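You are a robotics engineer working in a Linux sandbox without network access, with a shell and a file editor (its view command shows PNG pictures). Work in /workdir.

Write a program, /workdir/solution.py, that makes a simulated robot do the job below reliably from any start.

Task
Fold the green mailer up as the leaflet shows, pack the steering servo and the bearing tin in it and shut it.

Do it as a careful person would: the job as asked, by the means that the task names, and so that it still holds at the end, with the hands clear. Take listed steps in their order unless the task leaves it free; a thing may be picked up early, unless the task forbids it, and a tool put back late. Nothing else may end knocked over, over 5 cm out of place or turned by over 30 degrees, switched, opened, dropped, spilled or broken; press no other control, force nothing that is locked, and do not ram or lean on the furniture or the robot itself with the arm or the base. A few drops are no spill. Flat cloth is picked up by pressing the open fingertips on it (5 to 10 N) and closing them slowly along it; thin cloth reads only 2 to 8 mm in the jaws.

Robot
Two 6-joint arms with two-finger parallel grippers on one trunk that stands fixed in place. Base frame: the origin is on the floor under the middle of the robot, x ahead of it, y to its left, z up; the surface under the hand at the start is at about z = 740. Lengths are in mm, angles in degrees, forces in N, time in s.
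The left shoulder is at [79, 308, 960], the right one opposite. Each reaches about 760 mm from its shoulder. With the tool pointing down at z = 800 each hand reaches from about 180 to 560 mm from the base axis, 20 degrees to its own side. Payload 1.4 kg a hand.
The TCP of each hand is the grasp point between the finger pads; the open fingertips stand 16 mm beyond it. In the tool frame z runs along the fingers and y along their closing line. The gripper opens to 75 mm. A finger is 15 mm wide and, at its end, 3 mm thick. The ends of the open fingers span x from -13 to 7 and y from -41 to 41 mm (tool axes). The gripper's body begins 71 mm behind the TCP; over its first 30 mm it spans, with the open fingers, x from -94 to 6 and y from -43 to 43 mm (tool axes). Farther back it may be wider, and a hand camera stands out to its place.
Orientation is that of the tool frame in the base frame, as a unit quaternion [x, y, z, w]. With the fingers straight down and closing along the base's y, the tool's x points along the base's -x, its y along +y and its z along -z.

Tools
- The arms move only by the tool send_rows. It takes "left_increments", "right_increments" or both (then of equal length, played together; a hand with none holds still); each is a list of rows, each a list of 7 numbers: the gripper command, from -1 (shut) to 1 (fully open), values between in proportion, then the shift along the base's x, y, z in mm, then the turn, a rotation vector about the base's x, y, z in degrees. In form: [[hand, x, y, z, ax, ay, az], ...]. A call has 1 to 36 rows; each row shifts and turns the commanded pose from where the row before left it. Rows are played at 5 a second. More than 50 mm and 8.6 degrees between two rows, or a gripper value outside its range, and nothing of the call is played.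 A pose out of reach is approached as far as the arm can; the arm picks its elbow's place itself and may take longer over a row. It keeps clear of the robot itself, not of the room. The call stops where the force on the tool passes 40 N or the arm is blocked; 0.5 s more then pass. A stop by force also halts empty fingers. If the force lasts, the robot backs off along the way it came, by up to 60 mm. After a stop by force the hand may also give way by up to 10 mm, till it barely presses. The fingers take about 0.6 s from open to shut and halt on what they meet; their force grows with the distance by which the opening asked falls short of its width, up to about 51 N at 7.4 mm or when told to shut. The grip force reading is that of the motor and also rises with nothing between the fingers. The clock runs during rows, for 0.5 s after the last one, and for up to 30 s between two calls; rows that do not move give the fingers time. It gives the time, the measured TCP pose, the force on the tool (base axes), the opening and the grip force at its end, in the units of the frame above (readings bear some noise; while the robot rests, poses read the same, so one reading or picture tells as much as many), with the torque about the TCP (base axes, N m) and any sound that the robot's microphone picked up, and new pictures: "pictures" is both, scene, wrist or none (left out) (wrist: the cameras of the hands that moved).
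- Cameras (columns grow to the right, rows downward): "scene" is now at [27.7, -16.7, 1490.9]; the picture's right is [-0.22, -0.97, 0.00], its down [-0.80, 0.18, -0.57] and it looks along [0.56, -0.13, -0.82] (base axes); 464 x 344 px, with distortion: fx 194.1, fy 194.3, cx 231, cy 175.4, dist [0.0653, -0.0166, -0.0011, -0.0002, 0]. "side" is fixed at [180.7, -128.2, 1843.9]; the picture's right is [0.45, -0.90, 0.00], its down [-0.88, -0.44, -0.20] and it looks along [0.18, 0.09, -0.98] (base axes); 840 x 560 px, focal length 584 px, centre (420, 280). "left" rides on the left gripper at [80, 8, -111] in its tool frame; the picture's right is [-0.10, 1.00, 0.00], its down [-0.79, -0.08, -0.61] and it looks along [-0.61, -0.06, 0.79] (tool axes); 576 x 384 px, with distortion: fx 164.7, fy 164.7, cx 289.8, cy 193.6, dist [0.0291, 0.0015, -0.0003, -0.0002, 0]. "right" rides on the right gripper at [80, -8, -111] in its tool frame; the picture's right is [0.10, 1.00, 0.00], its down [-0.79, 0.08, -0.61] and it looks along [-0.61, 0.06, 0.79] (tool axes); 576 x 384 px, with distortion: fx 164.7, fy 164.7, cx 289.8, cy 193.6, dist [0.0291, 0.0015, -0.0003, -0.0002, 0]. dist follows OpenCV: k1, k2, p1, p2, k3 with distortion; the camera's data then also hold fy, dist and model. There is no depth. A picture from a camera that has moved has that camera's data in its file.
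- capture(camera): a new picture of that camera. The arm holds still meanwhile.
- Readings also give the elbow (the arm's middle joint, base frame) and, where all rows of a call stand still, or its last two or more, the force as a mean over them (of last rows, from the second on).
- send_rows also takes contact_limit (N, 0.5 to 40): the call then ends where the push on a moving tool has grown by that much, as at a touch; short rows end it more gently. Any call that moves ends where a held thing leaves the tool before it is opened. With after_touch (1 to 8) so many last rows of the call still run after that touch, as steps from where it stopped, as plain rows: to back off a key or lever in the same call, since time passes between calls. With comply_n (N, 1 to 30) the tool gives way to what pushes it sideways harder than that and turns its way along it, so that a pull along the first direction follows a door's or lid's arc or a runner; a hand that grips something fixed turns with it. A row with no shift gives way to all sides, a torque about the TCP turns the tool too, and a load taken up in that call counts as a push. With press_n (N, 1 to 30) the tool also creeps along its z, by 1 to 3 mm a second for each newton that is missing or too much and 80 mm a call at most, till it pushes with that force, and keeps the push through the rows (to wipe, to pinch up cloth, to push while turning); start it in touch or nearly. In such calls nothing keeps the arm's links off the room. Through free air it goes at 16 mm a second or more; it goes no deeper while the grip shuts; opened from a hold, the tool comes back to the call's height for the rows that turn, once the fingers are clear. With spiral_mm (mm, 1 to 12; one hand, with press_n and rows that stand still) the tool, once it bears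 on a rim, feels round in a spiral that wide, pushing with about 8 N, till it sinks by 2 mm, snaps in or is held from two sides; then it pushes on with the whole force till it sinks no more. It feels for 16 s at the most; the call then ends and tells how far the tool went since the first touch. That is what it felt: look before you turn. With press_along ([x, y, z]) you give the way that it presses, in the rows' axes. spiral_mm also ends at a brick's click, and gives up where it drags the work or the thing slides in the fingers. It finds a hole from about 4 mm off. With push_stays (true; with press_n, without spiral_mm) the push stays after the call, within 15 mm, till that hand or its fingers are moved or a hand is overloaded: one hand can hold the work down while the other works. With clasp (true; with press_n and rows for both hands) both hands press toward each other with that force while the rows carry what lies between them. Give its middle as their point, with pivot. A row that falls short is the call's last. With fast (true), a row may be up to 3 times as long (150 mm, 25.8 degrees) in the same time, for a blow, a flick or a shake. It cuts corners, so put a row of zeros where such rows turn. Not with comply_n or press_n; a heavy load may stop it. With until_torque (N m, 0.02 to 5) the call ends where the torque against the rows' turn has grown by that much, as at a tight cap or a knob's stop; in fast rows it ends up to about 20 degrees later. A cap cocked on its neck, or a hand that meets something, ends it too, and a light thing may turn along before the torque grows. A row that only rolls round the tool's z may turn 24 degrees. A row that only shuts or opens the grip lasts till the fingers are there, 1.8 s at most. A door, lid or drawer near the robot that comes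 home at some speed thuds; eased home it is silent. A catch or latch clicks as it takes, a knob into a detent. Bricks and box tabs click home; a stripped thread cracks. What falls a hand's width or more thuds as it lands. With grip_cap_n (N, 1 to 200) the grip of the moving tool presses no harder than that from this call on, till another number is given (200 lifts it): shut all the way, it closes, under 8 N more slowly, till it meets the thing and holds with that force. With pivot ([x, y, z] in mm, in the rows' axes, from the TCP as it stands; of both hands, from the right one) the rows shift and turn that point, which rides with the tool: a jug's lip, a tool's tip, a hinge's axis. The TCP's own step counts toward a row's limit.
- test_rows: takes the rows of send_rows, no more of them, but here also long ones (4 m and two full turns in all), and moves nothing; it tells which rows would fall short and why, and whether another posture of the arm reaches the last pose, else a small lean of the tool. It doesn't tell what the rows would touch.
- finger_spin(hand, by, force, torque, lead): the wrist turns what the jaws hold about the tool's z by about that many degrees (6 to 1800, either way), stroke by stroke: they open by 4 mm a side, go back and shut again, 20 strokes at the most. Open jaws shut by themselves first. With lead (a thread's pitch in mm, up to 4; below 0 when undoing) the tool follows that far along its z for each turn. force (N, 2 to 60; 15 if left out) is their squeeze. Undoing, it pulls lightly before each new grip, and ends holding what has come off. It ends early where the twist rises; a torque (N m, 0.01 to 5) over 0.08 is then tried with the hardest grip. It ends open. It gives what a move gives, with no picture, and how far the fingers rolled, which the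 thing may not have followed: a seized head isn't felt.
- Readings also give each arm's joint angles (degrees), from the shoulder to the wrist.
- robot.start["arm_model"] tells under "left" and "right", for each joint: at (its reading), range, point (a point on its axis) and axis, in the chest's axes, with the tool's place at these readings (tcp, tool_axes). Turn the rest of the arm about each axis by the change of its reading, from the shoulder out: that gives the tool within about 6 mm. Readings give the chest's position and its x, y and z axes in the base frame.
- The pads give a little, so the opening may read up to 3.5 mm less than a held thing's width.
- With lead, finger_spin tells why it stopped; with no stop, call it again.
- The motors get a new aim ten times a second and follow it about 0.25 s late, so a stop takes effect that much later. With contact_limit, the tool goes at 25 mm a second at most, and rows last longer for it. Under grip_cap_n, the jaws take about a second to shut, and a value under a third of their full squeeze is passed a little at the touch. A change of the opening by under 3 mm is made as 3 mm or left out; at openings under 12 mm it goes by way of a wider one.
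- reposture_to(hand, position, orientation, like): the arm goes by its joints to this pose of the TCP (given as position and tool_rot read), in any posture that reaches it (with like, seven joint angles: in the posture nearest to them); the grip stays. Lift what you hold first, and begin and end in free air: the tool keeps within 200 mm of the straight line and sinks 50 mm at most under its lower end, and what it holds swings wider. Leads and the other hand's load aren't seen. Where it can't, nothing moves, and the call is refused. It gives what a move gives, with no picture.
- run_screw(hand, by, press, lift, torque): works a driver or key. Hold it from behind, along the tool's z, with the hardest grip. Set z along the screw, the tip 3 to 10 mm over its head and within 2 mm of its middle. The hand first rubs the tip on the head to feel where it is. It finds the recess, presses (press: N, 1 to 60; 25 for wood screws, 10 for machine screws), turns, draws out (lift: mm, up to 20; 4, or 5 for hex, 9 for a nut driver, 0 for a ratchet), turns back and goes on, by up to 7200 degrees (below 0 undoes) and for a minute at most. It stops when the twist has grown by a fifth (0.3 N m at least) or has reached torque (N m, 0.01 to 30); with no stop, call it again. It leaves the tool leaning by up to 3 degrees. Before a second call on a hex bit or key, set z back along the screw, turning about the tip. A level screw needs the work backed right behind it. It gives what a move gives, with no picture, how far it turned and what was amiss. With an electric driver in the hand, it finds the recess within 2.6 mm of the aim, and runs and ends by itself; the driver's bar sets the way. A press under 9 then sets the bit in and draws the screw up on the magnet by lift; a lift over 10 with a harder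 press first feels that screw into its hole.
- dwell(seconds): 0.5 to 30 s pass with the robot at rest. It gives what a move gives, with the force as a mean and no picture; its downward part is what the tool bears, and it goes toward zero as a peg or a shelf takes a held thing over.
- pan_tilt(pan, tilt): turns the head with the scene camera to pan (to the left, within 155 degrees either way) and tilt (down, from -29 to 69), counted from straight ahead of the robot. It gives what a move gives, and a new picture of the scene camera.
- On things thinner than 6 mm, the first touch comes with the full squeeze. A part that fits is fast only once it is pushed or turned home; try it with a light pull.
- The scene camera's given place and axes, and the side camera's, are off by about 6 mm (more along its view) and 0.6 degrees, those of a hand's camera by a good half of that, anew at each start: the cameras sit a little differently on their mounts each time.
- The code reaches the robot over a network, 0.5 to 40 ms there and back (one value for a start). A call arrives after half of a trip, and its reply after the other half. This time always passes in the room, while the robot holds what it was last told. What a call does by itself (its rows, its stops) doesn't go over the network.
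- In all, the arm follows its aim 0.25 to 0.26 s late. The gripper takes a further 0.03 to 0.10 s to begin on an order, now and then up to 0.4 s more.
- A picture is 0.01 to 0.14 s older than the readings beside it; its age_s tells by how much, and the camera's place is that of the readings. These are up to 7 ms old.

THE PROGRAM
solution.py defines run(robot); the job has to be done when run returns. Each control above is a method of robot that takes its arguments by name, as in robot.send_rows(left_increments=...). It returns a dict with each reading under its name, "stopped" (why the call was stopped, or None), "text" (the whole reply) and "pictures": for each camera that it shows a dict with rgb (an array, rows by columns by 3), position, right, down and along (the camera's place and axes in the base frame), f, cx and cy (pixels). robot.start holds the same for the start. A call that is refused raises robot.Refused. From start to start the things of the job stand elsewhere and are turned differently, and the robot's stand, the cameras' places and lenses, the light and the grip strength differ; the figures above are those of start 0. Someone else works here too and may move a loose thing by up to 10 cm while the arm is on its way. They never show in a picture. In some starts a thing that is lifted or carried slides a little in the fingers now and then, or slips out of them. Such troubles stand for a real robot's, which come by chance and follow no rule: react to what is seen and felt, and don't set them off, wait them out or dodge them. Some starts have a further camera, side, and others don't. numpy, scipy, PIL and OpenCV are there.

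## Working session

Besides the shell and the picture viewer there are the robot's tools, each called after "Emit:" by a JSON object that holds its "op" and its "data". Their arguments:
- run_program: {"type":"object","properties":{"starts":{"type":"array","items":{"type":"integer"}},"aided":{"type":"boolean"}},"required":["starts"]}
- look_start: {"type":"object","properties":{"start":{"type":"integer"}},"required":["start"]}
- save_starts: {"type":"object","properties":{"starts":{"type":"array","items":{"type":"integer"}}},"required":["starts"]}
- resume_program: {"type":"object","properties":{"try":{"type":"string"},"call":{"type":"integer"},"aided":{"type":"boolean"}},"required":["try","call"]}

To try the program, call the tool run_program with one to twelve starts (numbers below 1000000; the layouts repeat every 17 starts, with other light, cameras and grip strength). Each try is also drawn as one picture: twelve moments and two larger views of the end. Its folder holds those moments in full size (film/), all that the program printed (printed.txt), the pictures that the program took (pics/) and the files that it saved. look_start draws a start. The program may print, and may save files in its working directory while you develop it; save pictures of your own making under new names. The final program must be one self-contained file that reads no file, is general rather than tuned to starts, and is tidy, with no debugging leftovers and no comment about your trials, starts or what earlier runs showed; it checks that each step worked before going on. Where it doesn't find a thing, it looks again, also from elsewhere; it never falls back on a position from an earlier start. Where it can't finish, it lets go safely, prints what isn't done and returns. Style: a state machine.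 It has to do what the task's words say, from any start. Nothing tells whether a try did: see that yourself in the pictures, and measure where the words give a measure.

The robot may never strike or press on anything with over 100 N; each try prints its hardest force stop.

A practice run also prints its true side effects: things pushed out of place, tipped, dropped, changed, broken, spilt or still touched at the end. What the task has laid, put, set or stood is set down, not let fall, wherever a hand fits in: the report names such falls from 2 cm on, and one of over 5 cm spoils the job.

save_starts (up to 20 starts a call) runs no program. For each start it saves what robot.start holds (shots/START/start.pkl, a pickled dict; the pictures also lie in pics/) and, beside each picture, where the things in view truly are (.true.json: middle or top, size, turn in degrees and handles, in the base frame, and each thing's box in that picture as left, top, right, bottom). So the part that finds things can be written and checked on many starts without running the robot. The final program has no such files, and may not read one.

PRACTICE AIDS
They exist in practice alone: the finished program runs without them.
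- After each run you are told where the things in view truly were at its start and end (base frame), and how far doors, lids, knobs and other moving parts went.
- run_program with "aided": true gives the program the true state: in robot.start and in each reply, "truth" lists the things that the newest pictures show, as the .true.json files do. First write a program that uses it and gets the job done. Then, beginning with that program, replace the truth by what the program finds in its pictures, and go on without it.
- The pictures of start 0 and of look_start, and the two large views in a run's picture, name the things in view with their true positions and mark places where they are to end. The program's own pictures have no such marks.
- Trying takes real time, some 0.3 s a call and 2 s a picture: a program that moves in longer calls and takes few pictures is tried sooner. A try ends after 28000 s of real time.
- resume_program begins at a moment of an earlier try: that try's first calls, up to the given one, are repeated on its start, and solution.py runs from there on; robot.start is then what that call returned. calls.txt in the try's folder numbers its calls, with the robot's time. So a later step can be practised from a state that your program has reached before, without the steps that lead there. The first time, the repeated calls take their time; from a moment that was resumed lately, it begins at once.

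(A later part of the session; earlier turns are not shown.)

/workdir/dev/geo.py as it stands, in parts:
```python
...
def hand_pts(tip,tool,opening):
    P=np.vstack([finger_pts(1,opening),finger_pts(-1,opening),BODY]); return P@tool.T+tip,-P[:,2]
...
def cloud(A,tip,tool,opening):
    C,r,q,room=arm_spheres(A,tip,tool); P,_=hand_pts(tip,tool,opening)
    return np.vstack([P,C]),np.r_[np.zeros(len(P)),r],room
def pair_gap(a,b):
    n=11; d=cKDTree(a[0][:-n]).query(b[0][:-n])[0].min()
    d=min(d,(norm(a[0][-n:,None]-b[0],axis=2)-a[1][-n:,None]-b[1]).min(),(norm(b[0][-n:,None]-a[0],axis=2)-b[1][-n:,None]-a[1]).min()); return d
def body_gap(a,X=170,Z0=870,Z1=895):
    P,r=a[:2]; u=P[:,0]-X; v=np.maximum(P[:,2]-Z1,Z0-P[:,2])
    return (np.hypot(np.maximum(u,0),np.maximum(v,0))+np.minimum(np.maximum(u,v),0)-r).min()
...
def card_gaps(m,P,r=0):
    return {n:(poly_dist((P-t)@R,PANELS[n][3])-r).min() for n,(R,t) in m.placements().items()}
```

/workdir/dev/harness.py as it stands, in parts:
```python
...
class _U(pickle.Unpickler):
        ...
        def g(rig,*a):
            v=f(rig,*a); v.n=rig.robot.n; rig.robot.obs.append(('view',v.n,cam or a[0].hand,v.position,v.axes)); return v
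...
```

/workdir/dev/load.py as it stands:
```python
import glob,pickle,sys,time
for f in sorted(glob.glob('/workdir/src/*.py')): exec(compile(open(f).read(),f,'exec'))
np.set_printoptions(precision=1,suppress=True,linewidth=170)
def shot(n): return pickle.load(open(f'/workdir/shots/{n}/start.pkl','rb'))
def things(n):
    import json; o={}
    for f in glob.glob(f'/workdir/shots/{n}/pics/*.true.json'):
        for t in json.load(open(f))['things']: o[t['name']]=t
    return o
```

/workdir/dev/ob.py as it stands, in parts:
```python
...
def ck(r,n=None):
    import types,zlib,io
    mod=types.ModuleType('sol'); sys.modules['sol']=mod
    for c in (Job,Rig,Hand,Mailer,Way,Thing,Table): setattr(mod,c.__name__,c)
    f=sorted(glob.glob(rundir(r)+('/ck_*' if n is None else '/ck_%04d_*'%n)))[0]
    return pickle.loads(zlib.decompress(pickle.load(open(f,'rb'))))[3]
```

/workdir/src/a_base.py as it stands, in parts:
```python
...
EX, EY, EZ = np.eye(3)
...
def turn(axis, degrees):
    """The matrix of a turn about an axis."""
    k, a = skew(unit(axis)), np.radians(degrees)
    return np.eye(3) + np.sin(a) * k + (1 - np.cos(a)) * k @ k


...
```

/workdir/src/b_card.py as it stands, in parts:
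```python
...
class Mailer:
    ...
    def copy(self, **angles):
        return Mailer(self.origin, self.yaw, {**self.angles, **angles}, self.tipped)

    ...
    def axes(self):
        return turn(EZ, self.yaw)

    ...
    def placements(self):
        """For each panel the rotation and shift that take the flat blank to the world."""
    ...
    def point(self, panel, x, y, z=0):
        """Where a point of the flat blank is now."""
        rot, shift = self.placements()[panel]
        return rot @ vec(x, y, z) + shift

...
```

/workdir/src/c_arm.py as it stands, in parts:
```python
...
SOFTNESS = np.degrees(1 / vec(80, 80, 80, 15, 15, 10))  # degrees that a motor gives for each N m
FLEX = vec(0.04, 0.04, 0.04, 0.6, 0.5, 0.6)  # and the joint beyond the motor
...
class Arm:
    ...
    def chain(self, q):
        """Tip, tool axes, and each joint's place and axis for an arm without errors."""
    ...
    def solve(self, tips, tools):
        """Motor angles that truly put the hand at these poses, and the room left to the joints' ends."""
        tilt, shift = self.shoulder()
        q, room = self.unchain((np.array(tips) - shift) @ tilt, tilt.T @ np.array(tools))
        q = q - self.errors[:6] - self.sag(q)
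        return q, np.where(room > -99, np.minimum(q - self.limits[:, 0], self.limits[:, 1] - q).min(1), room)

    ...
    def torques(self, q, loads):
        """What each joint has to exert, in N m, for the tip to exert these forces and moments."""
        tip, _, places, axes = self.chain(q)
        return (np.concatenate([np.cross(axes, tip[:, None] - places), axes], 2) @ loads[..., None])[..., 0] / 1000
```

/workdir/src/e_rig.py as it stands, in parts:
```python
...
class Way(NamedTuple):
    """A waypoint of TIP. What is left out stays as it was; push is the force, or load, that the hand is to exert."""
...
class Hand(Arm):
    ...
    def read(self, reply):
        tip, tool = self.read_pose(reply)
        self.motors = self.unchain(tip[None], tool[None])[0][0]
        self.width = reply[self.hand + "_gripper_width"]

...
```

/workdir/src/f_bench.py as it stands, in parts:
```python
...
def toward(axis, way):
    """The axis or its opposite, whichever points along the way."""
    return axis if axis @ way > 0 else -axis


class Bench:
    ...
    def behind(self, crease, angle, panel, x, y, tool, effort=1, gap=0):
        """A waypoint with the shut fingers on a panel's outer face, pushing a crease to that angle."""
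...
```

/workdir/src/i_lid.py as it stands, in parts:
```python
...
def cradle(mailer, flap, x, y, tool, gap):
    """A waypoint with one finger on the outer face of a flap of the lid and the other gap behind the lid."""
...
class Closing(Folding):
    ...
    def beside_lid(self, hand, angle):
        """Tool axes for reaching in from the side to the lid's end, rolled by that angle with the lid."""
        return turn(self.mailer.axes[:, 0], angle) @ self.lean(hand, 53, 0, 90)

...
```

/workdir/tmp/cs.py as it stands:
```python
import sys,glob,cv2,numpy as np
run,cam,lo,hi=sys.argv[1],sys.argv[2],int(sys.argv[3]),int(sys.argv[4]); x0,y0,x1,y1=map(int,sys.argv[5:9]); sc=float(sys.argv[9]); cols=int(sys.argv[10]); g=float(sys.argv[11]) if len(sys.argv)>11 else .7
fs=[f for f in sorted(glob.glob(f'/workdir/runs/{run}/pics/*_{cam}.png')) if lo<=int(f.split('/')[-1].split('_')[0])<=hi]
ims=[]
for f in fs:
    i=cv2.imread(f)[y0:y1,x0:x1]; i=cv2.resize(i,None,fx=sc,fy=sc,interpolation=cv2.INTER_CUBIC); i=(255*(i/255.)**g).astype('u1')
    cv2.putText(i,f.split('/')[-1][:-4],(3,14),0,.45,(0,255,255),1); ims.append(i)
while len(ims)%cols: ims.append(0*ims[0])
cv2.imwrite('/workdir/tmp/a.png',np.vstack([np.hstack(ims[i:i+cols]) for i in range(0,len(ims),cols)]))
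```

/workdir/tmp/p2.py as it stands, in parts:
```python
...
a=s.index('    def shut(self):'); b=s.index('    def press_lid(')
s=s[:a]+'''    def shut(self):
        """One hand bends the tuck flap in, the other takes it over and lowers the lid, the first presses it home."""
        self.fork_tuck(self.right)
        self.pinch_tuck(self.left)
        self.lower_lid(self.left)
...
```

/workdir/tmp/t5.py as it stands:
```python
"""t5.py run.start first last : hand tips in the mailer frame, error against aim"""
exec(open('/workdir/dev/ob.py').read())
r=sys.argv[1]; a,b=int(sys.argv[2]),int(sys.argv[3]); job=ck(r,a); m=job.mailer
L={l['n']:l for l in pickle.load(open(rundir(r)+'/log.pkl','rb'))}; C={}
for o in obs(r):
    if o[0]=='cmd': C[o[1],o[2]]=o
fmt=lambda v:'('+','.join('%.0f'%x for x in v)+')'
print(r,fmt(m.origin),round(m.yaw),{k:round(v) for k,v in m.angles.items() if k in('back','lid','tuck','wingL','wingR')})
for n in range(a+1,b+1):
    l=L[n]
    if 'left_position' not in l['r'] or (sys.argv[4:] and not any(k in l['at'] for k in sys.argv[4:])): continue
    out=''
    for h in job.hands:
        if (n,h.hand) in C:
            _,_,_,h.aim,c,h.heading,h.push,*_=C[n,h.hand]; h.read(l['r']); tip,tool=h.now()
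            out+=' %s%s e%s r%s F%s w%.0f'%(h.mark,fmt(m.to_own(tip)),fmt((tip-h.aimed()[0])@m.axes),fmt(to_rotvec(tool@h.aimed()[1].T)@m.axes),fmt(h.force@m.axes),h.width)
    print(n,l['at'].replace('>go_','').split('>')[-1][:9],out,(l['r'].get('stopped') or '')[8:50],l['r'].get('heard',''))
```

```bash
cd /workdir && cat dev/dry.py dev/geo.py dev/ob.py dev/ed.py
```

```text
"""dry.py layouts [last-state]: kinematic run of the whole state machine; prints tight gaps"""
import traceback
exec(open('/workdir/dev/load.py').read()); exec(open('/workdir/dev/geo.py').read())
job_=None; NEAR={6:260,9:245,10:305,12:305,4:255,7:230}; FAR={0:710,5:585,14:590,16:585,13:630,3:630}
found={}; EXPECT={}; LOW={}
_b=Bench.behind
def behind(s,crease,angle,*a,**k):
    w=_b(s,crease,angle,*a,**k); EXPECT[id(w.tip)]=(w,s.mailer.copy(**{crease:angle})); return w
Bench.behind=behind
_c=cradle
def cradle(m,*a):
    w=_c(m,*a); EXPECT[id(w.tip)]=(w,m.copy()); return w
def where():
    st=[f for f in traceback.extract_stack() if '/src/' in f.filename and f.name not in('go','step','run')]; return '>'.join(f.name for f in st[:3])+':%d'%st[min(2,len(st)-1)].lineno
def dry_move(self,paths,pace=30,swing=7,**o):
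    tr={h:h.trace(w,pace,swing) for h,w in paths.items()}; n=max(len(t[0]) for t in tr.values()); W=where(); m=JOB.mailer
    ms=None
    for h,ways in paths.items():
        if any(id(w.tip) in EXPECT for w in ways):
            ms=[];cur=m
            for i,w in enumerate(ways):
                cur=EXPECT.get(id(w.tip),(0,cur))[1]; ms+=[cur]*(len(h.trace(ways[:i+1],pace,swing)[0])-len(ms))
    free=ms or not any(abs(t[2]).max()>0 for t in tr.values()) or 'withdraw' in W or 'park' in W or 'stand_by' in W
    def note(k,v,i):
        lim=45 if k=='pair' else 25 if 'body' in k else 5 if '.J' in k else -1 if 'tip' in k else 10
        if v<lim and v<found.get((W,k),(1e9,))[0]: found[W,k]=(v,i,n,N)
    for i in range(n):
        cl={}
        if ms: m=ms[min(i,len(ms)-1)]
        for h in self.hands:
            q,op,pu=[a[min(i,len(a)-1)] for a in tr[h]] if h in tr else (h.aim,h.opening,h.push)
            tip,tool=[a[0] for a in h.pose(q[None])]
            qc=q+(SOFTNESS+FLEX)*h.torques(q[None],pu[None])[0]; tc,Rc=[a[0] for a in h.chain(qc[None])[:2]]
            cl[h]=cloud(h,tc,Rc,op); s=h.mark
            if h not in tr: continue
            rm=np.minimum(qc-h.limits[:,0],h.limits[:,1]-qc); note(s+'.J%d'%(rm.argmin()+1),rm.min(),i); note(s+'.body',body_gap(cl[h]),i)
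            c=cloud(h,tip,tool,op); hh=np.r_[hand_pts(tip,tool,op)[1],np.full(11,300)]
            note(s+'.table',((c[0][:,2]-c[1]-740)[hh>25]).min(),i)
            if JOB.table: note(s+'.leaflet',(JOB.table.far+.2*(c[0][:,2]-740)-c[0][:,0]-c[1])[(abs(c[0][:,1])<300)&(c[0][:,2]<1050)].min(initial=99),i)
            for th in JOB.things:
                if th.place is not None and 'pack' not in W and 'clear' not in W and not JOB.in_box(th): note(s+'.'+th.name[:5],(np.hypot(np.maximum(norm(c[0][:,:2]-th.place[:2],axis=1)-28,0),np.maximum(c[0][:,2]-760,0))-c[1]).min(),i)
            lo=c[0][c[0][:,2]-c[1]<768]
            if len(lo): k=W.split('>')[0].split(':')[0]; LOW[k]=max(LOW.get(k,(0,0)),tuple(abs(lo[abs(lo[:,1]).argmax()][1::-1]).round()))
            if m and free:
              for nm,(R_,t) in m.placements().items():
                if all(abs(m.angles[k])<1 for k in lineage(nm)): continue
                d=poly_dist((c[0]-t)@R_,PANELS[nm][3])-c[1]; note(s+'.'+nm,d[hh>25].min(),i)
                if any(k in W for k in('approach','withdraw','stand_by','park','pack')): note(s+'.tip-'+nm,d[hh<=25].min()-8,i)
        note('pair',pair_gap(*cl.values()),i)
    for h,t in tr.items():
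        h.aim,h.opening,h.push=t[0][-1],t[1][-1],t[2][-1]; h.motors=h.aim+FLEX*h.torques(h.aim[None],h.push[None])[0]; h.heading=np.zeros(6)
        h.width=JOB.held[1].width if JOB.held else max(h.opening,3)
    self.heard='click, click'
Rig.move=dry_move; Rig.settle=Rig.wait=Rig.look=Rig.survey=lambda *a,**k:None
Bench.confirm=lambda *a:None; Bench.observe=lambda job,*hands: job.stand_by(*hands)
def spot(th,*a): return True
Thing.spot=spot
def learn(job):
    T=things(N); job.park(*job.hands); t=T['green mailer']; job.mailer=Mailer([*t['centre'][:2],740],t['yaw'])
    for th in job.things: th.place=vec(*T[th.name]['centre'][:2],740); th.yaw=T[th.name]['yaw']
    job.table=tb=Table.__new__(Table); tb.near=NEAR.get(N,190); tb.far=FAR.get(N,700); tb.grid=level_grid(*FIELD,740,5); tb.room=np.full(tb.grid.shape[:2],99.)
Job.learn=learn
ROUTES={}; _r=Bench.route
def route(job,hand,b,f,l,a):
    w=_r(job,hand,b,f,l,a); c=job.clearance(hand,w); d=len(w)>len(b)+len(a)+2
    if d or c<15: ROUTES.setdefault(where().split(':')[0],[]).append('%d%s %.0f>%.0f%s'%(N,hand.mark,job.clearance(hand,[*b,f,l,*a]),c,tuple(map(int,(w[len(b)+1].tip-f.tip)[::2])) if d else ''))
    return w
Bench.route=route
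def recover(job): return ('give_up',)
Job.recover=recover
say=rep=lambda *a:None
class Fake:
    Refused=KeyError
for N in eval(sys.argv[1]):
    f=Fake(); f.start=shot(N); JOB=Job(f); seq=[]
    while JOB.state[0] not in('done','give_up',*sys.argv[2:]):
        if JOB.state[0]!='inspect': seq.append(JOB.state[0])
        JOB.state=JOB.step(*JOB.state)
    print(N,' '.join(seq),JOB.state[0])
by={}
for (W,k),(v,i,n,N) in found.items(): by.setdefault(W,[]).append('%s %.0f@%d/%d#%d'%(k,v,i,n,N))
for W,l in by.items(): print(' ',W,'; '.join(l))
print({k:tuple(map(int,v)) for k,v in LOW.items() if v[0]>250})

for k,v in ROUTES.items(): print('   route',k,v)
# dev-only geometry: hand shape, clearances
from scipy.spatial import cKDTree
def finger_pts(sgn,opening):
    o=[]
    for h in np.r_[0:24:4,24:66:7]:
        th=np.interp(h,[0,20,40,62],[3,7,13,22]); x0=np.interp(h,[0,45,62],[-6,-49,-87]); x1=np.interp(h,[0,20],[6,9])
        for x in np.linspace(x0,x1,max(3,int((x1-x0)/8))):
            for y in(0,th): o.append((x,sgn*(opening/2+y),-h))
    return np.array(o)
def boxpts(lo,hi,p=14):
    g=np.stack(np.meshgrid(*[np.linspace(a,b,max(2,int((b-a)/p)+1)) for a,b in zip(lo,hi)]),-1).reshape(-1,3)
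    return g[((g==lo)|(g==hi)).any(1)]
BODY=np.vstack([boxpts((-93,-45,-100),(7,45,-70)),[(-43+29*np.cos(a),29*np.sin(a),-h) for a in np.arange(0,6.28,.52) for h in range(100,170,16)],boxpts((66,-22,-158),(108,22,-114)),boxpts((-10,-10,-150),(66,10,-135))])
def hand_pts(tip,tool,opening):
    P=np.vstack([finger_pts(1,opening),finger_pts(-1,opening),BODY]); return P@tool.T+tip,-P[:,2]
def arm_spheres(A,tip,tool):
    q,room=A.unchain(tip[None],tool[None]); P=A.chain(q)[2][0]
    C=[P[5],P[4],P[3],(P[3]+P[4])/2]+[P[2]+(P[3]-P[2])*t for t in np.arange(0,1,.15)]
    return np.array(C),np.array([32,36,40,36]+[45]*7),q[0],room[0]
def cloud(A,tip,tool,opening):
    C,r,q,room=arm_spheres(A,tip,tool); P,_=hand_pts(tip,tool,opening)
    return np.vstack([P,C]),np.r_[np.zeros(len(P)),r],room
def pair_gap(a,b):
    n=11; d=cKDTree(a[0][:-n]).query(b[0][:-n])[0].min()
    d=min(d,(norm(a[0][-n:,None]-b[0],axis=2)-a[1][-n:,None]-b[1]).min(),(norm(b[0][-n:,None]-a[0],axis=2)-b[1][-n:,None]-a[1]).min()); return d
def body_gap(a,X=170,Z0=870,Z1=895):
    P,r=a[:2]; u=P[:,0]-X; v=np.maximum(P[:,2]-Z1,Z0-P[:,2])
    return (np.hypot(np.maximum(u,0),np.maximum(v,0))+np.minimum(np.maximum(u,v),0)-r).min()
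def poly_dist(P,outline):
    o=np.array(outline,float); a=o; b=np.roll(o,-1,0); d=b-a; p=P[:,None,:2]
    t=np.clip(((p-a)*d).sum(2)/(d*d).sum(1),0,1); e=norm(p-a-t[...,None]*d,axis=2).min(1)
    ins=(((a[:,1]>p[...,1])!=(b[:,1]>p[...,1]))&(p[...,0]<a[:,0]+(p[...,1]-a[:,1])*d[:,0]/(d[:,1]+1e-12))).sum(1)%2==1
    return np.hypot(np.where(ins,0,e),np.maximum(abs(P[:,2]-1.5)-1.5,0))
def card_gaps(m,P,r=0):
    return {n:(poly_dist((P-t)@R,PANELS[n][3])-r).min() for n,(R,t) in m.placements().items()}
exec(open('/workdir/dev/load.py').read())
import json
def rundir(r):
    a=str(r).split('.'); return glob.glob('/workdir/runs/%s_%s'%(a[0].zfill(3),'start'+a[1] if a[1:] else '*'))[0]
def obs(r): return pickle.load(open(rundir(r)+'/obs.pkl','rb'))
def base(r):
    L=pickle.load(open(rundir(r)+'/log.pkl','rb')); return L[0]['n']
_P={}
def picfile(r,n):
    if r not in _P:
        L=pickle.load(open(rundir(r)+'/log.pkl','rb')); ns=[l['n'] for l in L if l['name'] in('capture','pan_tilt')]
        fs=sorted(glob.glob(rundir(r)+'/pics/*.png'),key=lambda f:int(f.split('/')[-1].split('_')[0])); _P[r]=dict(zip(ns[::-1],fs[::-1]))
    return _P[r][n]
def view(r,n,O=None):
    _,_,cam,pos,axes=next(o for o in O or obs(r) if o[0]=='view' and o[1]==n)
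    f=picfile(r,n); j=json.load(open(f[:-3]+'json'))
    j=j.get('camera',j) if isinstance(j.get('camera'),dict) else j
    v=View(dict(j,rgb=cv2.imread(f)[...,::-1].copy())); v.position,v.axes=pos,axes; v.cam=cam; v.n=n; return v
def draw(v,*ms,s=1.5,ev=False):
    im=(255*(v.rgb[...,::-1]/255)**.75).astype('uint8') if not ev else cv2.cvtColor(((v.evidence+1)*127).astype('uint8'),cv2.COLOR_GRAY2BGR)
    im=cv2.resize(im,None,fx=s,fy=s,interpolation=cv2.INTER_CUBIC)
    for m,c in zip(ms,[(0,0,255),(255,0,255),(0,255,255)]):
        for o in m.outlines(): cv2.polylines(im,[np.round(((v.project(o)+.5)*s-.5)*8).astype(np.int32)],True,c,1,cv2.LINE_AA,3)
    cv2.putText(im,str(v.n),(4,16),0,.55,(0,0,255),2); return im
def sheet(ims,n=2,f='/workdir/tmp/a.png'):
    H=max(i.shape[0] for i in ims); W=max(i.shape[1] for i in ims)
    ims=[np.pad(i,((0,H-i.shape[0]),(0,W-i.shape[1]),(0,0))) for i in ims]; ims+=[0*ims[0]]*(-len(ims)%n)
    cv2.imwrite(f,np.vstack([np.hstack(ims[i:i+n]) for i in range(0,len(ims),n)]))
def truth_of(T,gauge):
    exec(open('/workdir/dev/harness.py').read().split('class _U')[0],globals()); t=Tap.__new__(Tap); t.__dict__['truth']=T; m=t.true_mailer()
    return Mailer(gauge[0]+gauge[2]+turn(EZ,gauge[1])@(m.origin-gauge[2]),m.yaw+gauge[1],m.angles)
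def ck(r,n=None):
    import types,zlib,io
    mod=types.ModuleType('sol'); sys.modules['sol']=mod
    for c in (Job,Rig,Hand,Mailer,Way,Thing,Table): setattr(mod,c.__name__,c)
    f=sorted(glob.glob(rundir(r)+('/ck_*' if n is None else '/ck_%04d_*'%n)))[0]
    return pickle.loads(zlib.decompress(pickle.load(open(f,'rb'))))[3]
def sub(f,a,b):
    import glob
    f=glob.glob('/workdir/src/%s*'%f)[0] if len(f)==1 else f
    s=open(f).read(); assert s.count(a)==1,(f,a,s.count(a)); open(f,'w').write(s.replace(a,b))
```

```bash
cd /workdir && python3 tmp/cs.py 119_start5008 left 500 700 120 20 480 330 1.0 4 0.7; ls runs/119_start5008/pics | tail -14 | tr '\n' ' '; ls runs/119_start5008/film
```

```text
557_left.json 557_left.png 559_left.json 559_left.png 561_left.json 561_left.png 563_left.json 563_left.png 565_left.json 565_left.png 567_left.json 567_left.png 569_left.json 569_left.png 00_0s.png
01_40s.png
02_86s.png
03_128s.png
04_186s.png
05_265s.png
06_334s.png
07_492s.png
08_685s.png
09_845s.png
10_989s.png
11_1121s.png
```

View /workdir/tmp/a.png

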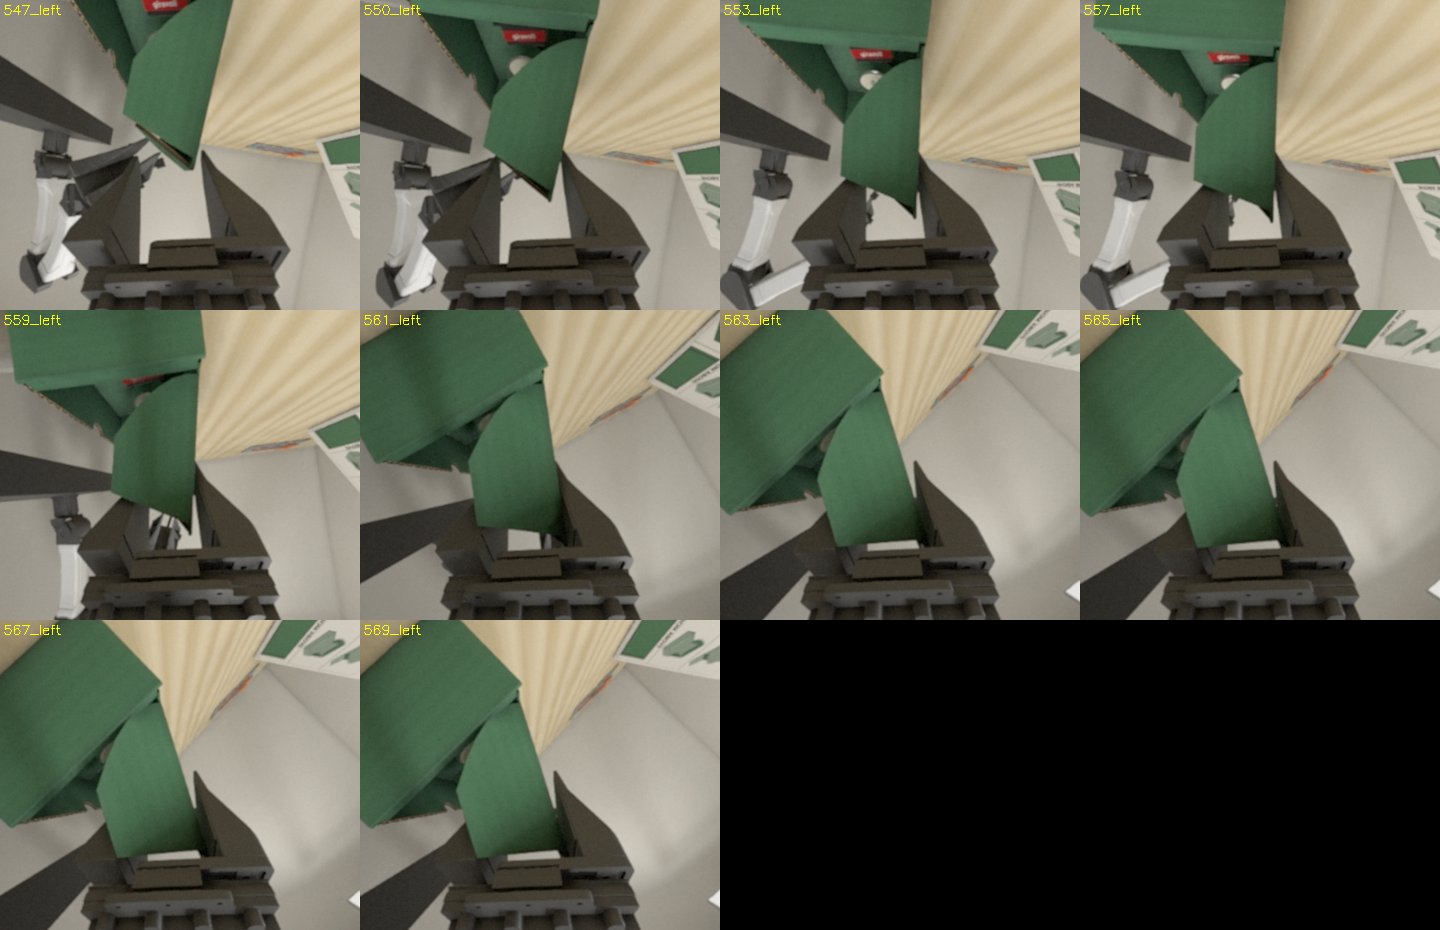

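```bash
cd /workdir && tail -n 150 runs/113_start5004/calls.txt | head -80 | cut -c1-110 | awk '{printf "%s | ", $0} NR%2==0{print ""}'; python3 - <<'EOF'
import json,glob
f=sorted(glob.glob('/workdir/runs/113_start5004/pics/*.json'))[-1]; print(open(f).read()[:600])
EOF
```

```text
387 852.0 s send_rows | 388 852.7 s send_rows | 
389 854.8 s send_rows | 390 857.7 s send_rows | 
391 859.6 s send_rows | 392 863.2 s send_rows | 
393 866.4 s send_rows | 394 869.3 s send_rows | 
395 887.8 s dwell | 396 890.4 s send_rows | 
397 892.1 s send_rows | 398 897.9 s send_rows | 
399 897.9 s capture | 400 897.9 s capture | 
401 897.9 s capture | 402 904.1 s send_rows | 
403 904.1 s capture | 404 905.9 s send_rows | 
405 906.6 s send_rows | 406 907.5 s send_rows | 
407 908.4 s send_rows | 408 909.4 s send_rows | 
409 910.3 s send_rows | 410 912.2 s send_rows | 
411 916.3 s send_rows | 412 918.3 s send_rows | 
413 921.8 s send_rows | 414 925.0 s send_rows | 
415 928.4 s send_rows | 416 946.9 s dwell | 
417 949.5 s send_rows | 418 951.2 s send_rows | 
419 956.3 s send_rows | 420 956.3 s capture | 
421 956.3 s capture | 422 956.3 s capture | 
423 960.1 s send_rows | 424 961.2 s send_rows | 
425 961.9 s send_rows | 426 961.9 s capture | 
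427 964.5 s send_rows | 428 969.2 s send_rows | 
429 972.3 s send_rows | 430 973.6 s send_rows | 
431 973.6 s capture | 432 978.3 s send_rows | 
433 979.0 s send_rows | 434 979.9 s send_rows | 
435 981.4 s send_rows | 436 982.9 s send_rows | 
437 984.2 s send_rows | 438 986.5 s send_rows | 
439 989.1 s send_rows | 440 989.2 s capture | 
441 989.2 s capture | 442 989.2 s capture | 
443 993.5 s send_rows | 444 994.7 s send_rows | 
445 995.4 s send_rows | 446 995.4 s capture | 
447 997.6 s send_rows | 448 1001.1 s send_rows | 
449 1004.2 s send_rows | 450 1005.5 s send_rows | 
451 1005.5 s capture | 452 1010.1 s send_rows | 
453 1010.8 s send_rows | 454 1011.8 s send_rows | 
455 1013.3 s send_rows | 456 1014.6 s send_rows | 
457 1015.9 s send_rows | 458 1018.2 s send_rows | 
459 1021.6 s send_rows | 460 1021.6 s capture | 
461 1021.6 s capture | 462 1021.6 s capture | 
463 1026.7 s send_rows | 464 1026.7 s capture | 
465 1028.5 s send_rows | 466 1029.2 s send_rows | 
{"position": [396.0, -351.1, 928.2], "right": [-0.7632, 0.5986, 0.2433], "down": [0.3742, 0.1025, 0.9217], "along": [0.5269, 0.7944, -0.3023], "f": 164.7, "cx": 289.8, "cy": 193.6, "fy": 164.7, "dist": [0.0291, 0.0015, -0.0003, -0.0002, 0], "model": "radial", "age_s": 0.102}
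```

```bash
cd /workdir && python3 - <<'EOF'
for s in (5001,5002,5004,5008,5010,5012):
    L=[l.split() for l in open(f'/workdir/runs/113_start{s}/calls.txt') if l[0].isdigit()]
    t=[float(l[1]) for l in L]; out=[]
    k=[i for i,l in enumerate(L) if l[3]=='dwell' and 5.9<t[i]-t[i-1]<7.5][0]
    for i in range(k+1,len(L)):
        out.append('c' if L[i][3]=='capture' else 'R' if 'repos' in L[i][3] else ('D' if L[i][3]=='dwell' else '')+'%.1f'%(t[i]-t[i-1]))
    print(s,L[k][0],' '.join(out).replace('c c c','\n    OBS'))
EOF
```

```text
5001 315 1.5 3.3 1.8 1.1 3.6 c c 4.0 3.0 1.9 2.0 1.5 1.8 5.4 3.9 2.8 2.5 2.8 2.5 2.6 2.1 2.5 2.2 1.9 2.4 5.4 
    OBS 3.4 c 1.8 0.8 1.7 4.0 1.7 0.8 0.9 1.0 0.9 0.9 2.6 4.7 D6.6 1.7 3.4 1.7 1.1 3.0 c c 3.0 1.5 1.7 5.4 4.0 3.2 2.5 2.8 2.5 2.0 1.9 2.4 4.2 
    OBS 5.4 c 1.8 0.8 0.9 2.0 2.9 2.0 3.6 3.6 3.0 D18.5 2.6 1.7 5.9 
    OBS 5.8 c 1.8 0.8 0.9 1.0 0.9 1.0 1.9 4.4 1.9 3.6 3.7 2.9 D18.6 2.5 1.8 5.1 
    OBS 4.0 1.2 0.7 1.0 c 2.6 4.3 3.1 1.4 c 4.6 0.8 0.9 1.6 1.3 1.3 2.4 2.6 
    OBS 4.4 1.1 0.7 1.0 0.9 c 2.3 3.5 3.2 1.3 c 5.1 0.7 1.6 1.3 1.3 2.4 3.4 
    OBS 5.1 c 1.9 0.7 3.2 1.1 3.5 3.8 5.0 D6.5 2.4 2.3 5.3 
    OBS 4.2 c 2.4 0.8 0.9 1.6 1.5 1.6 1.5 1.6 1.5 4.4 2.0 0.7 2.1 2.8 2.4 2.0 2.6 2.6 1.8 1.3 1.3 1.4 2.5 2.8 2.9 D15.6 2.3 5.0 
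    OBS 2.3 3.8
5002 336 1.7 3.4 1.7 1.1 3.6 c c 3.9 3.0 1.9 2.0 1.5 1.8 5.4 3.9 2.8 2.6 2.7 2.6 2.5 2.1 2.6 2.1 2.0 2.3 5.4 
    OBS 3.4 c 1.8 0.7 1.8 3.6 1.7 0.7 1.0 0.9 1.0 0.9 2.6 4.7 D6.6 1.6 3.4 1.7 1.1 3.0 c c 3.1 1.5 1.8 5.4 3.9 2.8 2.6 2.7 2.6 1.9 1.9 2.0 4.3 
    OBS 5.4 c 1.9 0.7 2.0 3.0 1.9 3.6 3.2 3.0 D18.5 2.6 1.7 5.9 
    OBS 5.6 c 1.9 0.7 1.9 4.4 2.0 3.5 3.2 3.1 D18.5 2.6 1.8 4.8 
    OBS 3.9 1.1 0.8 0.9 c 2.5 4.8 3.1 1.4 c 4.6 0.8 1.0 1.0 1.5 1.6 1.3 2.4 2.5 
    OBS 4.3 1.1 0.8 1.1 1.0 0.9 1.0 c 2.2 3.8 3.1 1.4 c 4.6 0.8 0.9 1.6 1.5 1.4 2.3 3.4 
    OBS 4.8 c 1.8 0.8 0.9 3.4 1.2 3.4 3.6 5.0 D6.6 2.1 2.4 5.2 
    OBS 3.8 c 2.4 0.7 1.6 1.6 1.5 1.6 1.5 1.6 4.4 1.9 0.8 1.9 2.8 2.7 1.9 2.6 2.2 1.7 1.4 1.3 1.4 3.0 2.8 3.0 D15.5 2.3 4.8 
    OBS 2.3 4.0
5004 323 1.5 3.3 1.7 1.1 3.6 c c 4.1 2.9 2.0 2.0 1.5 1.7 5.3 4.0 2.7 2.5 2.7 2.6 1.9 2.0 2.5 5.4 
    OBS 3.5 c 1.8 0.7 1.9 4.0 1.7 0.7 0.9 2.5 4.8 D6.5 1.5 3.3 1.7 1.1 3.0 c c 3.1 1.5 1.7 5.4 3.9 2.7 2.6 2.7 2.5 1.9 1.9 2.4 4.3 
    OBS 5.5 c 1.8 0.7 2.1 2.9 1.9 3.6 3.2 2.9 D18.5 2.6 1.7 5.8 
    OBS 6.2 c 1.8 0.7 0.9 0.9 1.0 0.9 1.9 4.1 2.0 3.5 3.2 3.4 D18.5 2.6 1.7 5.1 
    OBS 3.8 1.1 0.7 c 2.6 4.7 3.1 1.3 c 4.7 0.7 0.9 1.5 1.5 1.3 2.3 2.6 
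    OBS 4.3 1.2 0.7 c 2.2 3.5 3.1 1.3 c 4.6 0.7 1.0 1.5 1.3 1.3 2.3 3.4 
    OBS 5.1 c 1.8 0.7 1.1 0.9 0.9 1.0 3.1 1.1 3.5 3.7 5.0 D6.5 2.3 2.4 5.0 
    OBS 4.1 c 2.4 0.7 0.9 1.5 1.6 1.5 1.7 1.6 1.7 1.7 7.4 R R c 4.4 
    OBS 4.7 c 2.4 0.7 1.5 1.5 1.6 1.5 1.5 4.4 1.9 0.7 0.9 1.9 2.9 1.9 1.9 2.6 2.6 1.7 1.4 1.3 1.3 2.5 2.7 3.0 D15.5 2.3 5.0 
    OBS 2.3 4.0
5008 307 1.5 3.3 1.9 1.2 3.5 c c 3.9 2.9 2.0 1.9 1.7 1.7 5.4 3.9 2.8 2.5 2.7 2.6 2.7 2.1 2.6 2.1 1.9 2.3 5.5 
    OBS 3.4 c 1.8 0.7 1.7 4.0 1.7 0.8 3.3 4.7 D6.5 1.6 3.3 1.7 1.1 2.8 c c 3.3 1.5 1.8 5.3 4.0 2.7 2.6 2.7 2.5 1.9 2.2 2.2 4.2 
    OBS 5.4 c 1.8 0.8 0.9 1.9 2.8 1.9 3.6 3.1 3.0 D18.5 2.5 1.7 5.9 
    OBS 5.6 c 1.8 0.7 1.0 1.9 4.2 2.0 3.6 3.1 3.0 D18.5 2.7 1.7 5.1 
    OBS 3.9 1.1 0.7 1.0 0.9 c 1.4 0.7 c 2.5 4.4 3.1 1.9 c 4.6 0.7 0.9 1.6 1.3 1.3 2.3 2.7 
    OBS 4.7 1.1 0.7 0.9 1.0 0.9 0.9 c 1.1 0.7 0.9 0.9 1.0 0.9 c 2.2 3.5 3.8 1.3 c 4.6 0.7 1.0 0.9 1.5 1.4 1.3 2.3 3.4 
    OBS 5.0 c 1.8 0.7 3.2 1.1 3.4 3.9 5.1 D6.5 2.3 2.5 5.2 
    OBS 3.7 c 2.4 0.7 0.9 1.5 1.6 1.5 1.6 1.5 1.5 1.6 6.4 R R c 4.2 
    OBS 6.5 c 2.4 0.7 1.0 1.5 4.4 1.9 0.7 1.0 0.9 0.9 1.3 1.0 0.7 1.9 2.7 2.0 1.9 1.6 5.8 R R c 3.9 
    OBS 6.2 c 1.8 0.8 0.9 4.0 2.5 0.7 2.4 5.3 
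    OBS 3.8 c 2.4 0.7 1.5 1.6 1.5 1.6 1.5 1.5 6.3 R R c 4.3 
    OBS 4.6 c 2.4 0.8 1.5 1.6 1.5 1.6 1.5 4.4 1.9 0.7 0.9 1.0 1.9 2.7 2.0 1.9 2.6 2.1 1.8 2.5 2.7 3.0 D15.5 2.3 4.8 
    OBS 2.4 4.0
5010 353 1.6 3.4 1.8 1.1 3.6 c c 4.2 3.0 1.9 2.0 1.5 1.8 5.3 4.0 2.8 2.5 2.8 2.5 2.7 2.2 2.5 2.2 1.9 2.3 5.5 
    OBS 3.4 c 1.8 0.8 1.7 4.0 1.7 0.8 0.9 1.0 0.9 0.9 2.6 4.7 D6.6 1.6 3.3 1.8 1.1 3.0 c c 3.2 1.5 1.8 5.3 4.0 3.3 2.5 2.7 2.6 2.0 1.9 2.5 4.1 
    OBS 5.7 c 1.8 0.7 2.0 3.0 1.9 3.6 3.7 2.9 D18.6 2.5 1.8 5.8 
    OBS 5.8 c 1.8 0.7 2.0 4.0 1.9 3.6 3.2 3.0 D18.5 2.8 1.7 5.1 
    OBS 3.9 1.1 0.8 0.9 1.1 0.9 0.9 c 2.5 4.7 3.2 1.3 c 4.6 0.7 1.0 0.9 1.0 1.5 1.3 1.4 2.5 2.6 
    OBS 4.4 1.1 0.8 1.1 c 2.3 3.3 3.1 1.4 c 4.6 0.7 1.1 1.5 1.3 1.5 2.3 3.4 
    OBS 4.6 c 1.9 0.7 1.0 0.9 0.9 1.0 3.6 1.1 3.8 2.0 3.6 3.1 3.0 D18.5 2.6 2.2 4.8 
    OBS 5.8 c 1.8 0.7 1.0 3.5 1.2 3.7 3.8 4.8 D6.6 2.1 2.4 5.1 
    OBS 4.0 c 2.4 0.7 1.6 1.5 1.6 1.5 1.6 1.5 1.8 6.7 R R c 4.3 
    OBS 4.7 c 2.4 0.8 0.9 1.6 1.5 1.6 1.5 1.6 4.2 1.9 0.8 0.9 2.0 2.7 2.0 1.9 2.6 2.2 1.7 1.4 1.3 1.3 2.6 2.7 3.0 D15.5 2.4 5.0 
    OBS 2.2 4.0
5012 363 1.6 3.3 1.8 1.1 3.6 c c 4.5 3.0 2.2 2.1 1.5 1.8 5.4 4.0 2.8 2.6 2.8 2.5 2.0 1.9 2.6 5.4 
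    OBS 3.2 c 1.8 0.8 0.9 1.8 3.8 1.7 0.8 0.9 2.6 4.7 D6.6 1.5 3.4 1.8 1.1 3.0 c c 3.2 1.6 1.7 5.4 4.0 2.7 2.6 2.8 2.5 2.0 1.9 2.4 4.4 
    OBS 5.8 c 1.8 0.8 1.0 0.9 2.0 3.0 1.9 3.6 3.2 3.0 D18.5 2.6 1.8 5.8 
    OBS 5.6 c 1.8 0.8 0.9 2.0 4.2 1.9 3.6 3.2 3.0 D18.5 2.7 1.8 5.1 
    OBS 3.9 1.2 0.7 1.0 1.0 c 1.6 0.7 1.0 c 2.7 3.9 3.0 1.3 c 4.6 0.8 1.5 1.5 1.3 2.4 2.6 
    OBS 4.3 1.1 0.8 0.9 1.0 0.9 1.0 c 2.3 3.1 3.2 1.5 c 4.6 0.7 1.6 1.6 1.3 2.4 3.4 
    OBS 5.0 c 1.8 0.8 0.9 1.0 0.9 3.2 1.1 3.6 3.9 5.1 D6.5 2.4 2.3 5.1 
    OBS 3.9 c 2.5 0.7 1.6 1.6 1.6 1.5 1.6 1.6 4.4 2.0 0.8 0.9 2.0 2.8 2.6 2.6 2.6 2.2 2.6 2.4 6.5 R R c 4.3 
    OBS 6.9 c 1.8 0.8 0.9 1.1 0.9 3.4 2.5 0.8 2.3 5.7 
    OBS 4.6 c 1.8 0.7 1.0 0.9 3.2 1.2 3.9 2.0 3.6 3.2 2.9 1.0 0.9 D18.6 2.5 2.6 4.8 
    OBS 4.6 c 2.5 0.7 1.0 1.7 1.5 4.6 2.0 0.7 1.0 2.0 2.7 2.0 2.0 2.5 2.7 2.3 1.4 1.3 1.4 2.5 2.8 3.0 D15.5 2.4 4.8 
    OBS 6.5 c 1.9 0.7 1.0 0.9 1.0 0.9 4.1 3.0 0.7 1.0 0.9 1.0 2.5 5.7 
    OBS 4.7 c 1.8 0.8 0.9 3.4 1.2 4.0 1.9 3.6 3.2 3.0 D18.5 2.6 2.4 4.8 
    OBS 4.9 c 2.4 0.7 1.0 1.5 1.6 4.6 2.0 0.7 1.0 1.9 2.8 2.0 1.9 2.6 2.2 1.8 2.3 6.5 R R c 4.3 
    OBS 6.8 c 1.8 0.8 1.1 0.9 3.4 3.3 0.8 0.9 1.0 2.3 5.7 
    OBS 4.7 c 1.8 0.7 1.0 3.5 1.1 4.0 2.0 3.6 3.1 3.5 D18.6 2.5 2.0 4.9 
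    OBS 4.8 c 2.5 0.7 1.0 1.6 1.5 4.7 1.9 0.8 1.0 0.9 2.0 2.7 2.5 2.5 2.6 2.1 1.8 1.4 1.3 1.4 2.7 2.7 3.0 D15.5 2.4 4.8 
    OBS 4.0 c 1.8 0.7 1.8 4.2 1.9 5.8 D12.5 3.2 2.2 4.4 
    OBS 6.1 c 1.8 0.7 1.0 0.9 1.0 1.0 3.3 3.0 0.7 1.0 0.9 1.0 0.9 2.0 4.7 
    OBS 2.0 4.0
```

```bash
cd /workdir && sed -n '/^478 shut/,$p' runs/114_start5008/log.txt | cut -c1-200; python3 tmp/t5.py 114.5008 544 565 | cut -c1-160
```

```text
478 shut
  !! 499 shut: the lid doesn't come down freely
499 recover
     (351,67) -92 e(-2,-0) -0.7  back=91(-2) lid=7(+3) tuck=82(-1) tL=95(-14) iL=85(+14) wL=76(+1)
508 shift 
     (397,1) -90 e(-1,-0) -0.0  tuck=72(-1) tL=95(-14) iL=85(+14)
524 fold_wing left
    535 fold_wing>go_ in row 11 (left hand): the held thing left the tool; the commanded pose 
     (399,-2) -92 e(-1,0) 0.0  tL=94(-13) iL=86(+13) wL=93(-2)
544 shut
  !! 561 shut: the tuck flap isn't pinched by its face
561 recover
     (373,4) -99 e(-1,-0) 0.0  lid=5(+2) tuck=100(-19) tL=94(-12) iL=86(+13) wL=86(+1)
570 shift 
     (395,-1) -90 e(-1,-0) -0.8  tuck=78(-1) tL=94(-12) iL=86(+13)
584 shut
  !! 602 shut: the lid doesn't come down freely
602 recover
     (343,47) -98 e(-2,-0) -0.6  lid=8(+3) tuck=85(-1) tL=95(-14) iL=85(+14) wL=75(+1)
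611 shift 
     (397,-1) -91 e(0,-1) -1.0  tuck=66(-2) tL=94(-13) iL=86(+14)
625 fold_wing left
     (400,-4) -93 e(-1,-0) -1.0  tL=94(-13) iL=86(+13) wL=93(+1)
644 shut
    663 shut>pinch_tuck>go_ in row 6 (left hand): the held thing left the tool; the commanded pose i
     (347,82) -104 e(-0,-0) 0.1  tuck=85(-2) tL=95(-14) iL=85(+14) wL=76(+1)
680 shift 
     (395,-0) -91 e(-1,0) -0.1  tuck=71(+0) tL=94(-13) iL=86(+13)
692 fold_wing left
     (398,-3) -93 e(-1,0) -0.3  tL=94(-12) iL=86(+13) wL=93(+0)
710 shut
  !! 712 Gave up at the step shut. Not done: shutting the lid.
712 END ('give_up', 'shut')
114.5008 (399,-2,740) -92 {'back': 89, 'lid': 10, 'tuck': 70, 'wingR': 92, 'wingL': 91}
545 approach  R(133,-19,204) e(1,-4,1) r(1,-0,0) F(-0,-6,-1) w29  
547 fork_tuck  R(41,-8,178) e(-1,-2,0) r(0,-0,1) F(-0,-6,-1) w29  
548 settle  R(41,-9,176) e(-1,-3,-2) r(-0,-0,1) F(-0,-6,-1) w29  
549 settle  R(42,-9,175) e(-0,-2,-2) r(-1,-0,0) F(-0,-6,-1) w29  
550 settle  R(42,-8,178) e(-0,-1,1) r(-0,0,-0) F(-0,-6,-1) w29  
551 fork_tuck  R(46,-13,158) e(4,-4,-6) r(-2,-1,-0) F(-0,-6,-1) w23  
552 fork_tuck  R(46,-17,150) e(4,-5,-8) r(-2,-1,-0) F(-0,-6,-1) w23  
553 fork_tuck  R(46,-16,143) e(4,-5,-10) r(-2,-2,-1) F(-0,-6,-1) w23  
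554 approach  L(-103,21,192) e(4,-1,1) r(0,-0,-0) F(-0,-4,-0) w61  
555 pinch_tuc  L(-36,19,165) e(1,-0,3) r(0,-0,-0) F(-0,-4,-0) w61  
556 settle  L(-36,20,165) e(1,0,3) r(0,-0,-0) F(-0,-4,-0) w61  
557 settle  L(-37,18,163) e(0,-1,1) r(-0,-0,0) F(-0,-4,-0) w61  
558 pinch_tuc  L(-38,17,143) e(-1,-1,-4) r(-1,0,0) F(-0,-4,-0) w61  
559 pinch_tuc  L(-43,19,130) e(-6,1,-16) r(-0,3,1) F(-0,-4,-0) w60 R(154,-26,191) e(2,5,-3) r(1,-1,-1) F(-0,-6,-1) w23  
560 pinch_tuc  L(-44,21,123) e(-7,3,-16) r(0,3,1) F(-0,-4,-0) w54  
561 pinch_tuc  L(-44,24,121) e(-7,8,-12) r(1,3,1) F(-0,-4,-0) w48  
562 let_go  L(-39,17,124) e(-2,2,-9) r(-0,1,1) F(-0,-4,-0) w61 R(153,-33,190) e(1,-2,-4) r(-0,-0,0) F(-0,-6,-1) w37  
563 withdraw  L(-436,-172,209) e(1,-1,-1) r(-0,-0,-0) F(-0,-4,-0) w61 R(441,-150,208) e(-1,-3,-2) r(-0,0,0) F(-0,-6,-1) w37  
564 agree   
565 agree   
```

```bash
cd /workdir && cat > tmp/t27.py <<'EOF'
exec(open('/workdir/dev/ob.py').read()); exec(open('/workdir/dev/geo.py').read())
job=ck('114.5008',478); m=job.mailer; L,R=job.hands
def cmd(h,w):
    q,room=h.solve([w.tip],[w.tool]); pu=np.pad(w.push,(0,6-len(w.push)))
    qc=q+(SOFTNESS+FLEX)*h.torques(q,pu[None]); tc,Rc=[a[0] for a in h.chain(qc)[:2]]
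    return cloud(h,tc,Rc,w.opening or 0),room[0]
def on(lean,x,lid,tuck,gap,push):
    bent=m.copy(lid=lid,tuck=tuck); tool=turn(m.axes[:,0],0.87*lid-22)@job.lean(L,lean,0,90)
    return cradle(bent,'tuck',x,253,tool,gap)._replace(push=push),bent
def fork(x,angle=104,lid=6,lag=59):
    bent=m.copy(lid=lid,tuck=angle); tool=job.beside_lid(R,lid+angle-lag); flap=bent.placements()['tuck'][0]
    opening=23*np.sin(np.radians(lag))+3*np.cos(np.radians(lag))+1.5
    pad=bent.point('tuck',x,247.5)-flap[:,2]*6*abs(tool[:,0]@flap[:,2])
    return Way(pad+toward(tool[:,1],flap[:,1])*opening/2,tool,opening,-5.5*EZ)
for lean,x,xf,xp in [(53,-37,42,35),(53,-25,46,42),(50,-27,46,42),(48,-30,46,42),(48,-25,46,45),(45,-33,46,45)]:
    w,b=on(lean,x,6,122,0,-5*EZ); g=[]
    for s in (0,8,14,20):
        P,_=hand_pts(w.tip-s*EZ,w.tool,w.opening); g.append(card_gaps(b,P)['wingL'])
    w0,_=on(lean,x,6,104,16,-4*EZ); a,r0=cmd(L,w0); f,rf=cmd(R,fork(xf))
    w1,b1=on(lean,x,68,122,0,-2*EZ); a1,r1=cmd(L,w1); job.mailer=b1
    p=job.behind('lid',68,'lid',xp,180,job.lean(R,50,0,90),2); job.mailer=m; pc,_=cmd(R,p)
    c1=cloud(L,w1.tip,w1.tool,w1.opening); P,_=hand_pts(w1.tip,w1.tool,w1.opening); cg=card_gaps(b1,P)
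    print(lean,x,xf,xp,'wing',np.round(g),'pair fork %.0f press %.0f'%(pair_gap(a,f),pair_gap(a1,pc)),'room %.0f %.0f %.0f'%(r0,r1,rf),'body %.0f table %.0f'%(body_gap(a1),(c1[0][:,2]-c1[1]).min()-740),{k:round(cg[k]) for k in('front','topL','wingL')})
EOF
python3 tmp/t27.py
```

```text
53 -37 42 35 wing [10.  8.  4.  0.] pair fork 84 press 67 room 33 20 20 body 51 table 51 {'front': 7, 'topL': 16, 'wingL': 13}
53 -25 46 42 wing [13. 12.  7.  5.] pair fork 75 press 62 room 33 22 19 body 51 table 51 {'front': 7, 'topL': 24, 'wingL': 14}
50 -27 46 42 wing [14. 13.  9.  5.] pair fork 77 press 58 room 36 22 19 body 56 table 58 {'front': 7, 'topL': 25, 'wingL': 17}
48 -30 46 42 wing [14. 13. 10.  6.] pair fork 80 press 57 room 37 23 19 body 59 table 61 {'front': 8, 'topL': 24, 'wingL': 17}
48 -25 46 45 wing [16. 15.  9.  4.] pair fork 75 press 55 room 38 23 19 body 59 table 61 {'front': 8, 'topL': 28, 'wingL': 18}
45 -33 46 45 wing [14. 13. 10.  6.] pair fork 82 press 57 room 33 23 19 body 63 table 61 {'front': 8, 'topL': 24, 'wingL': 17}
```

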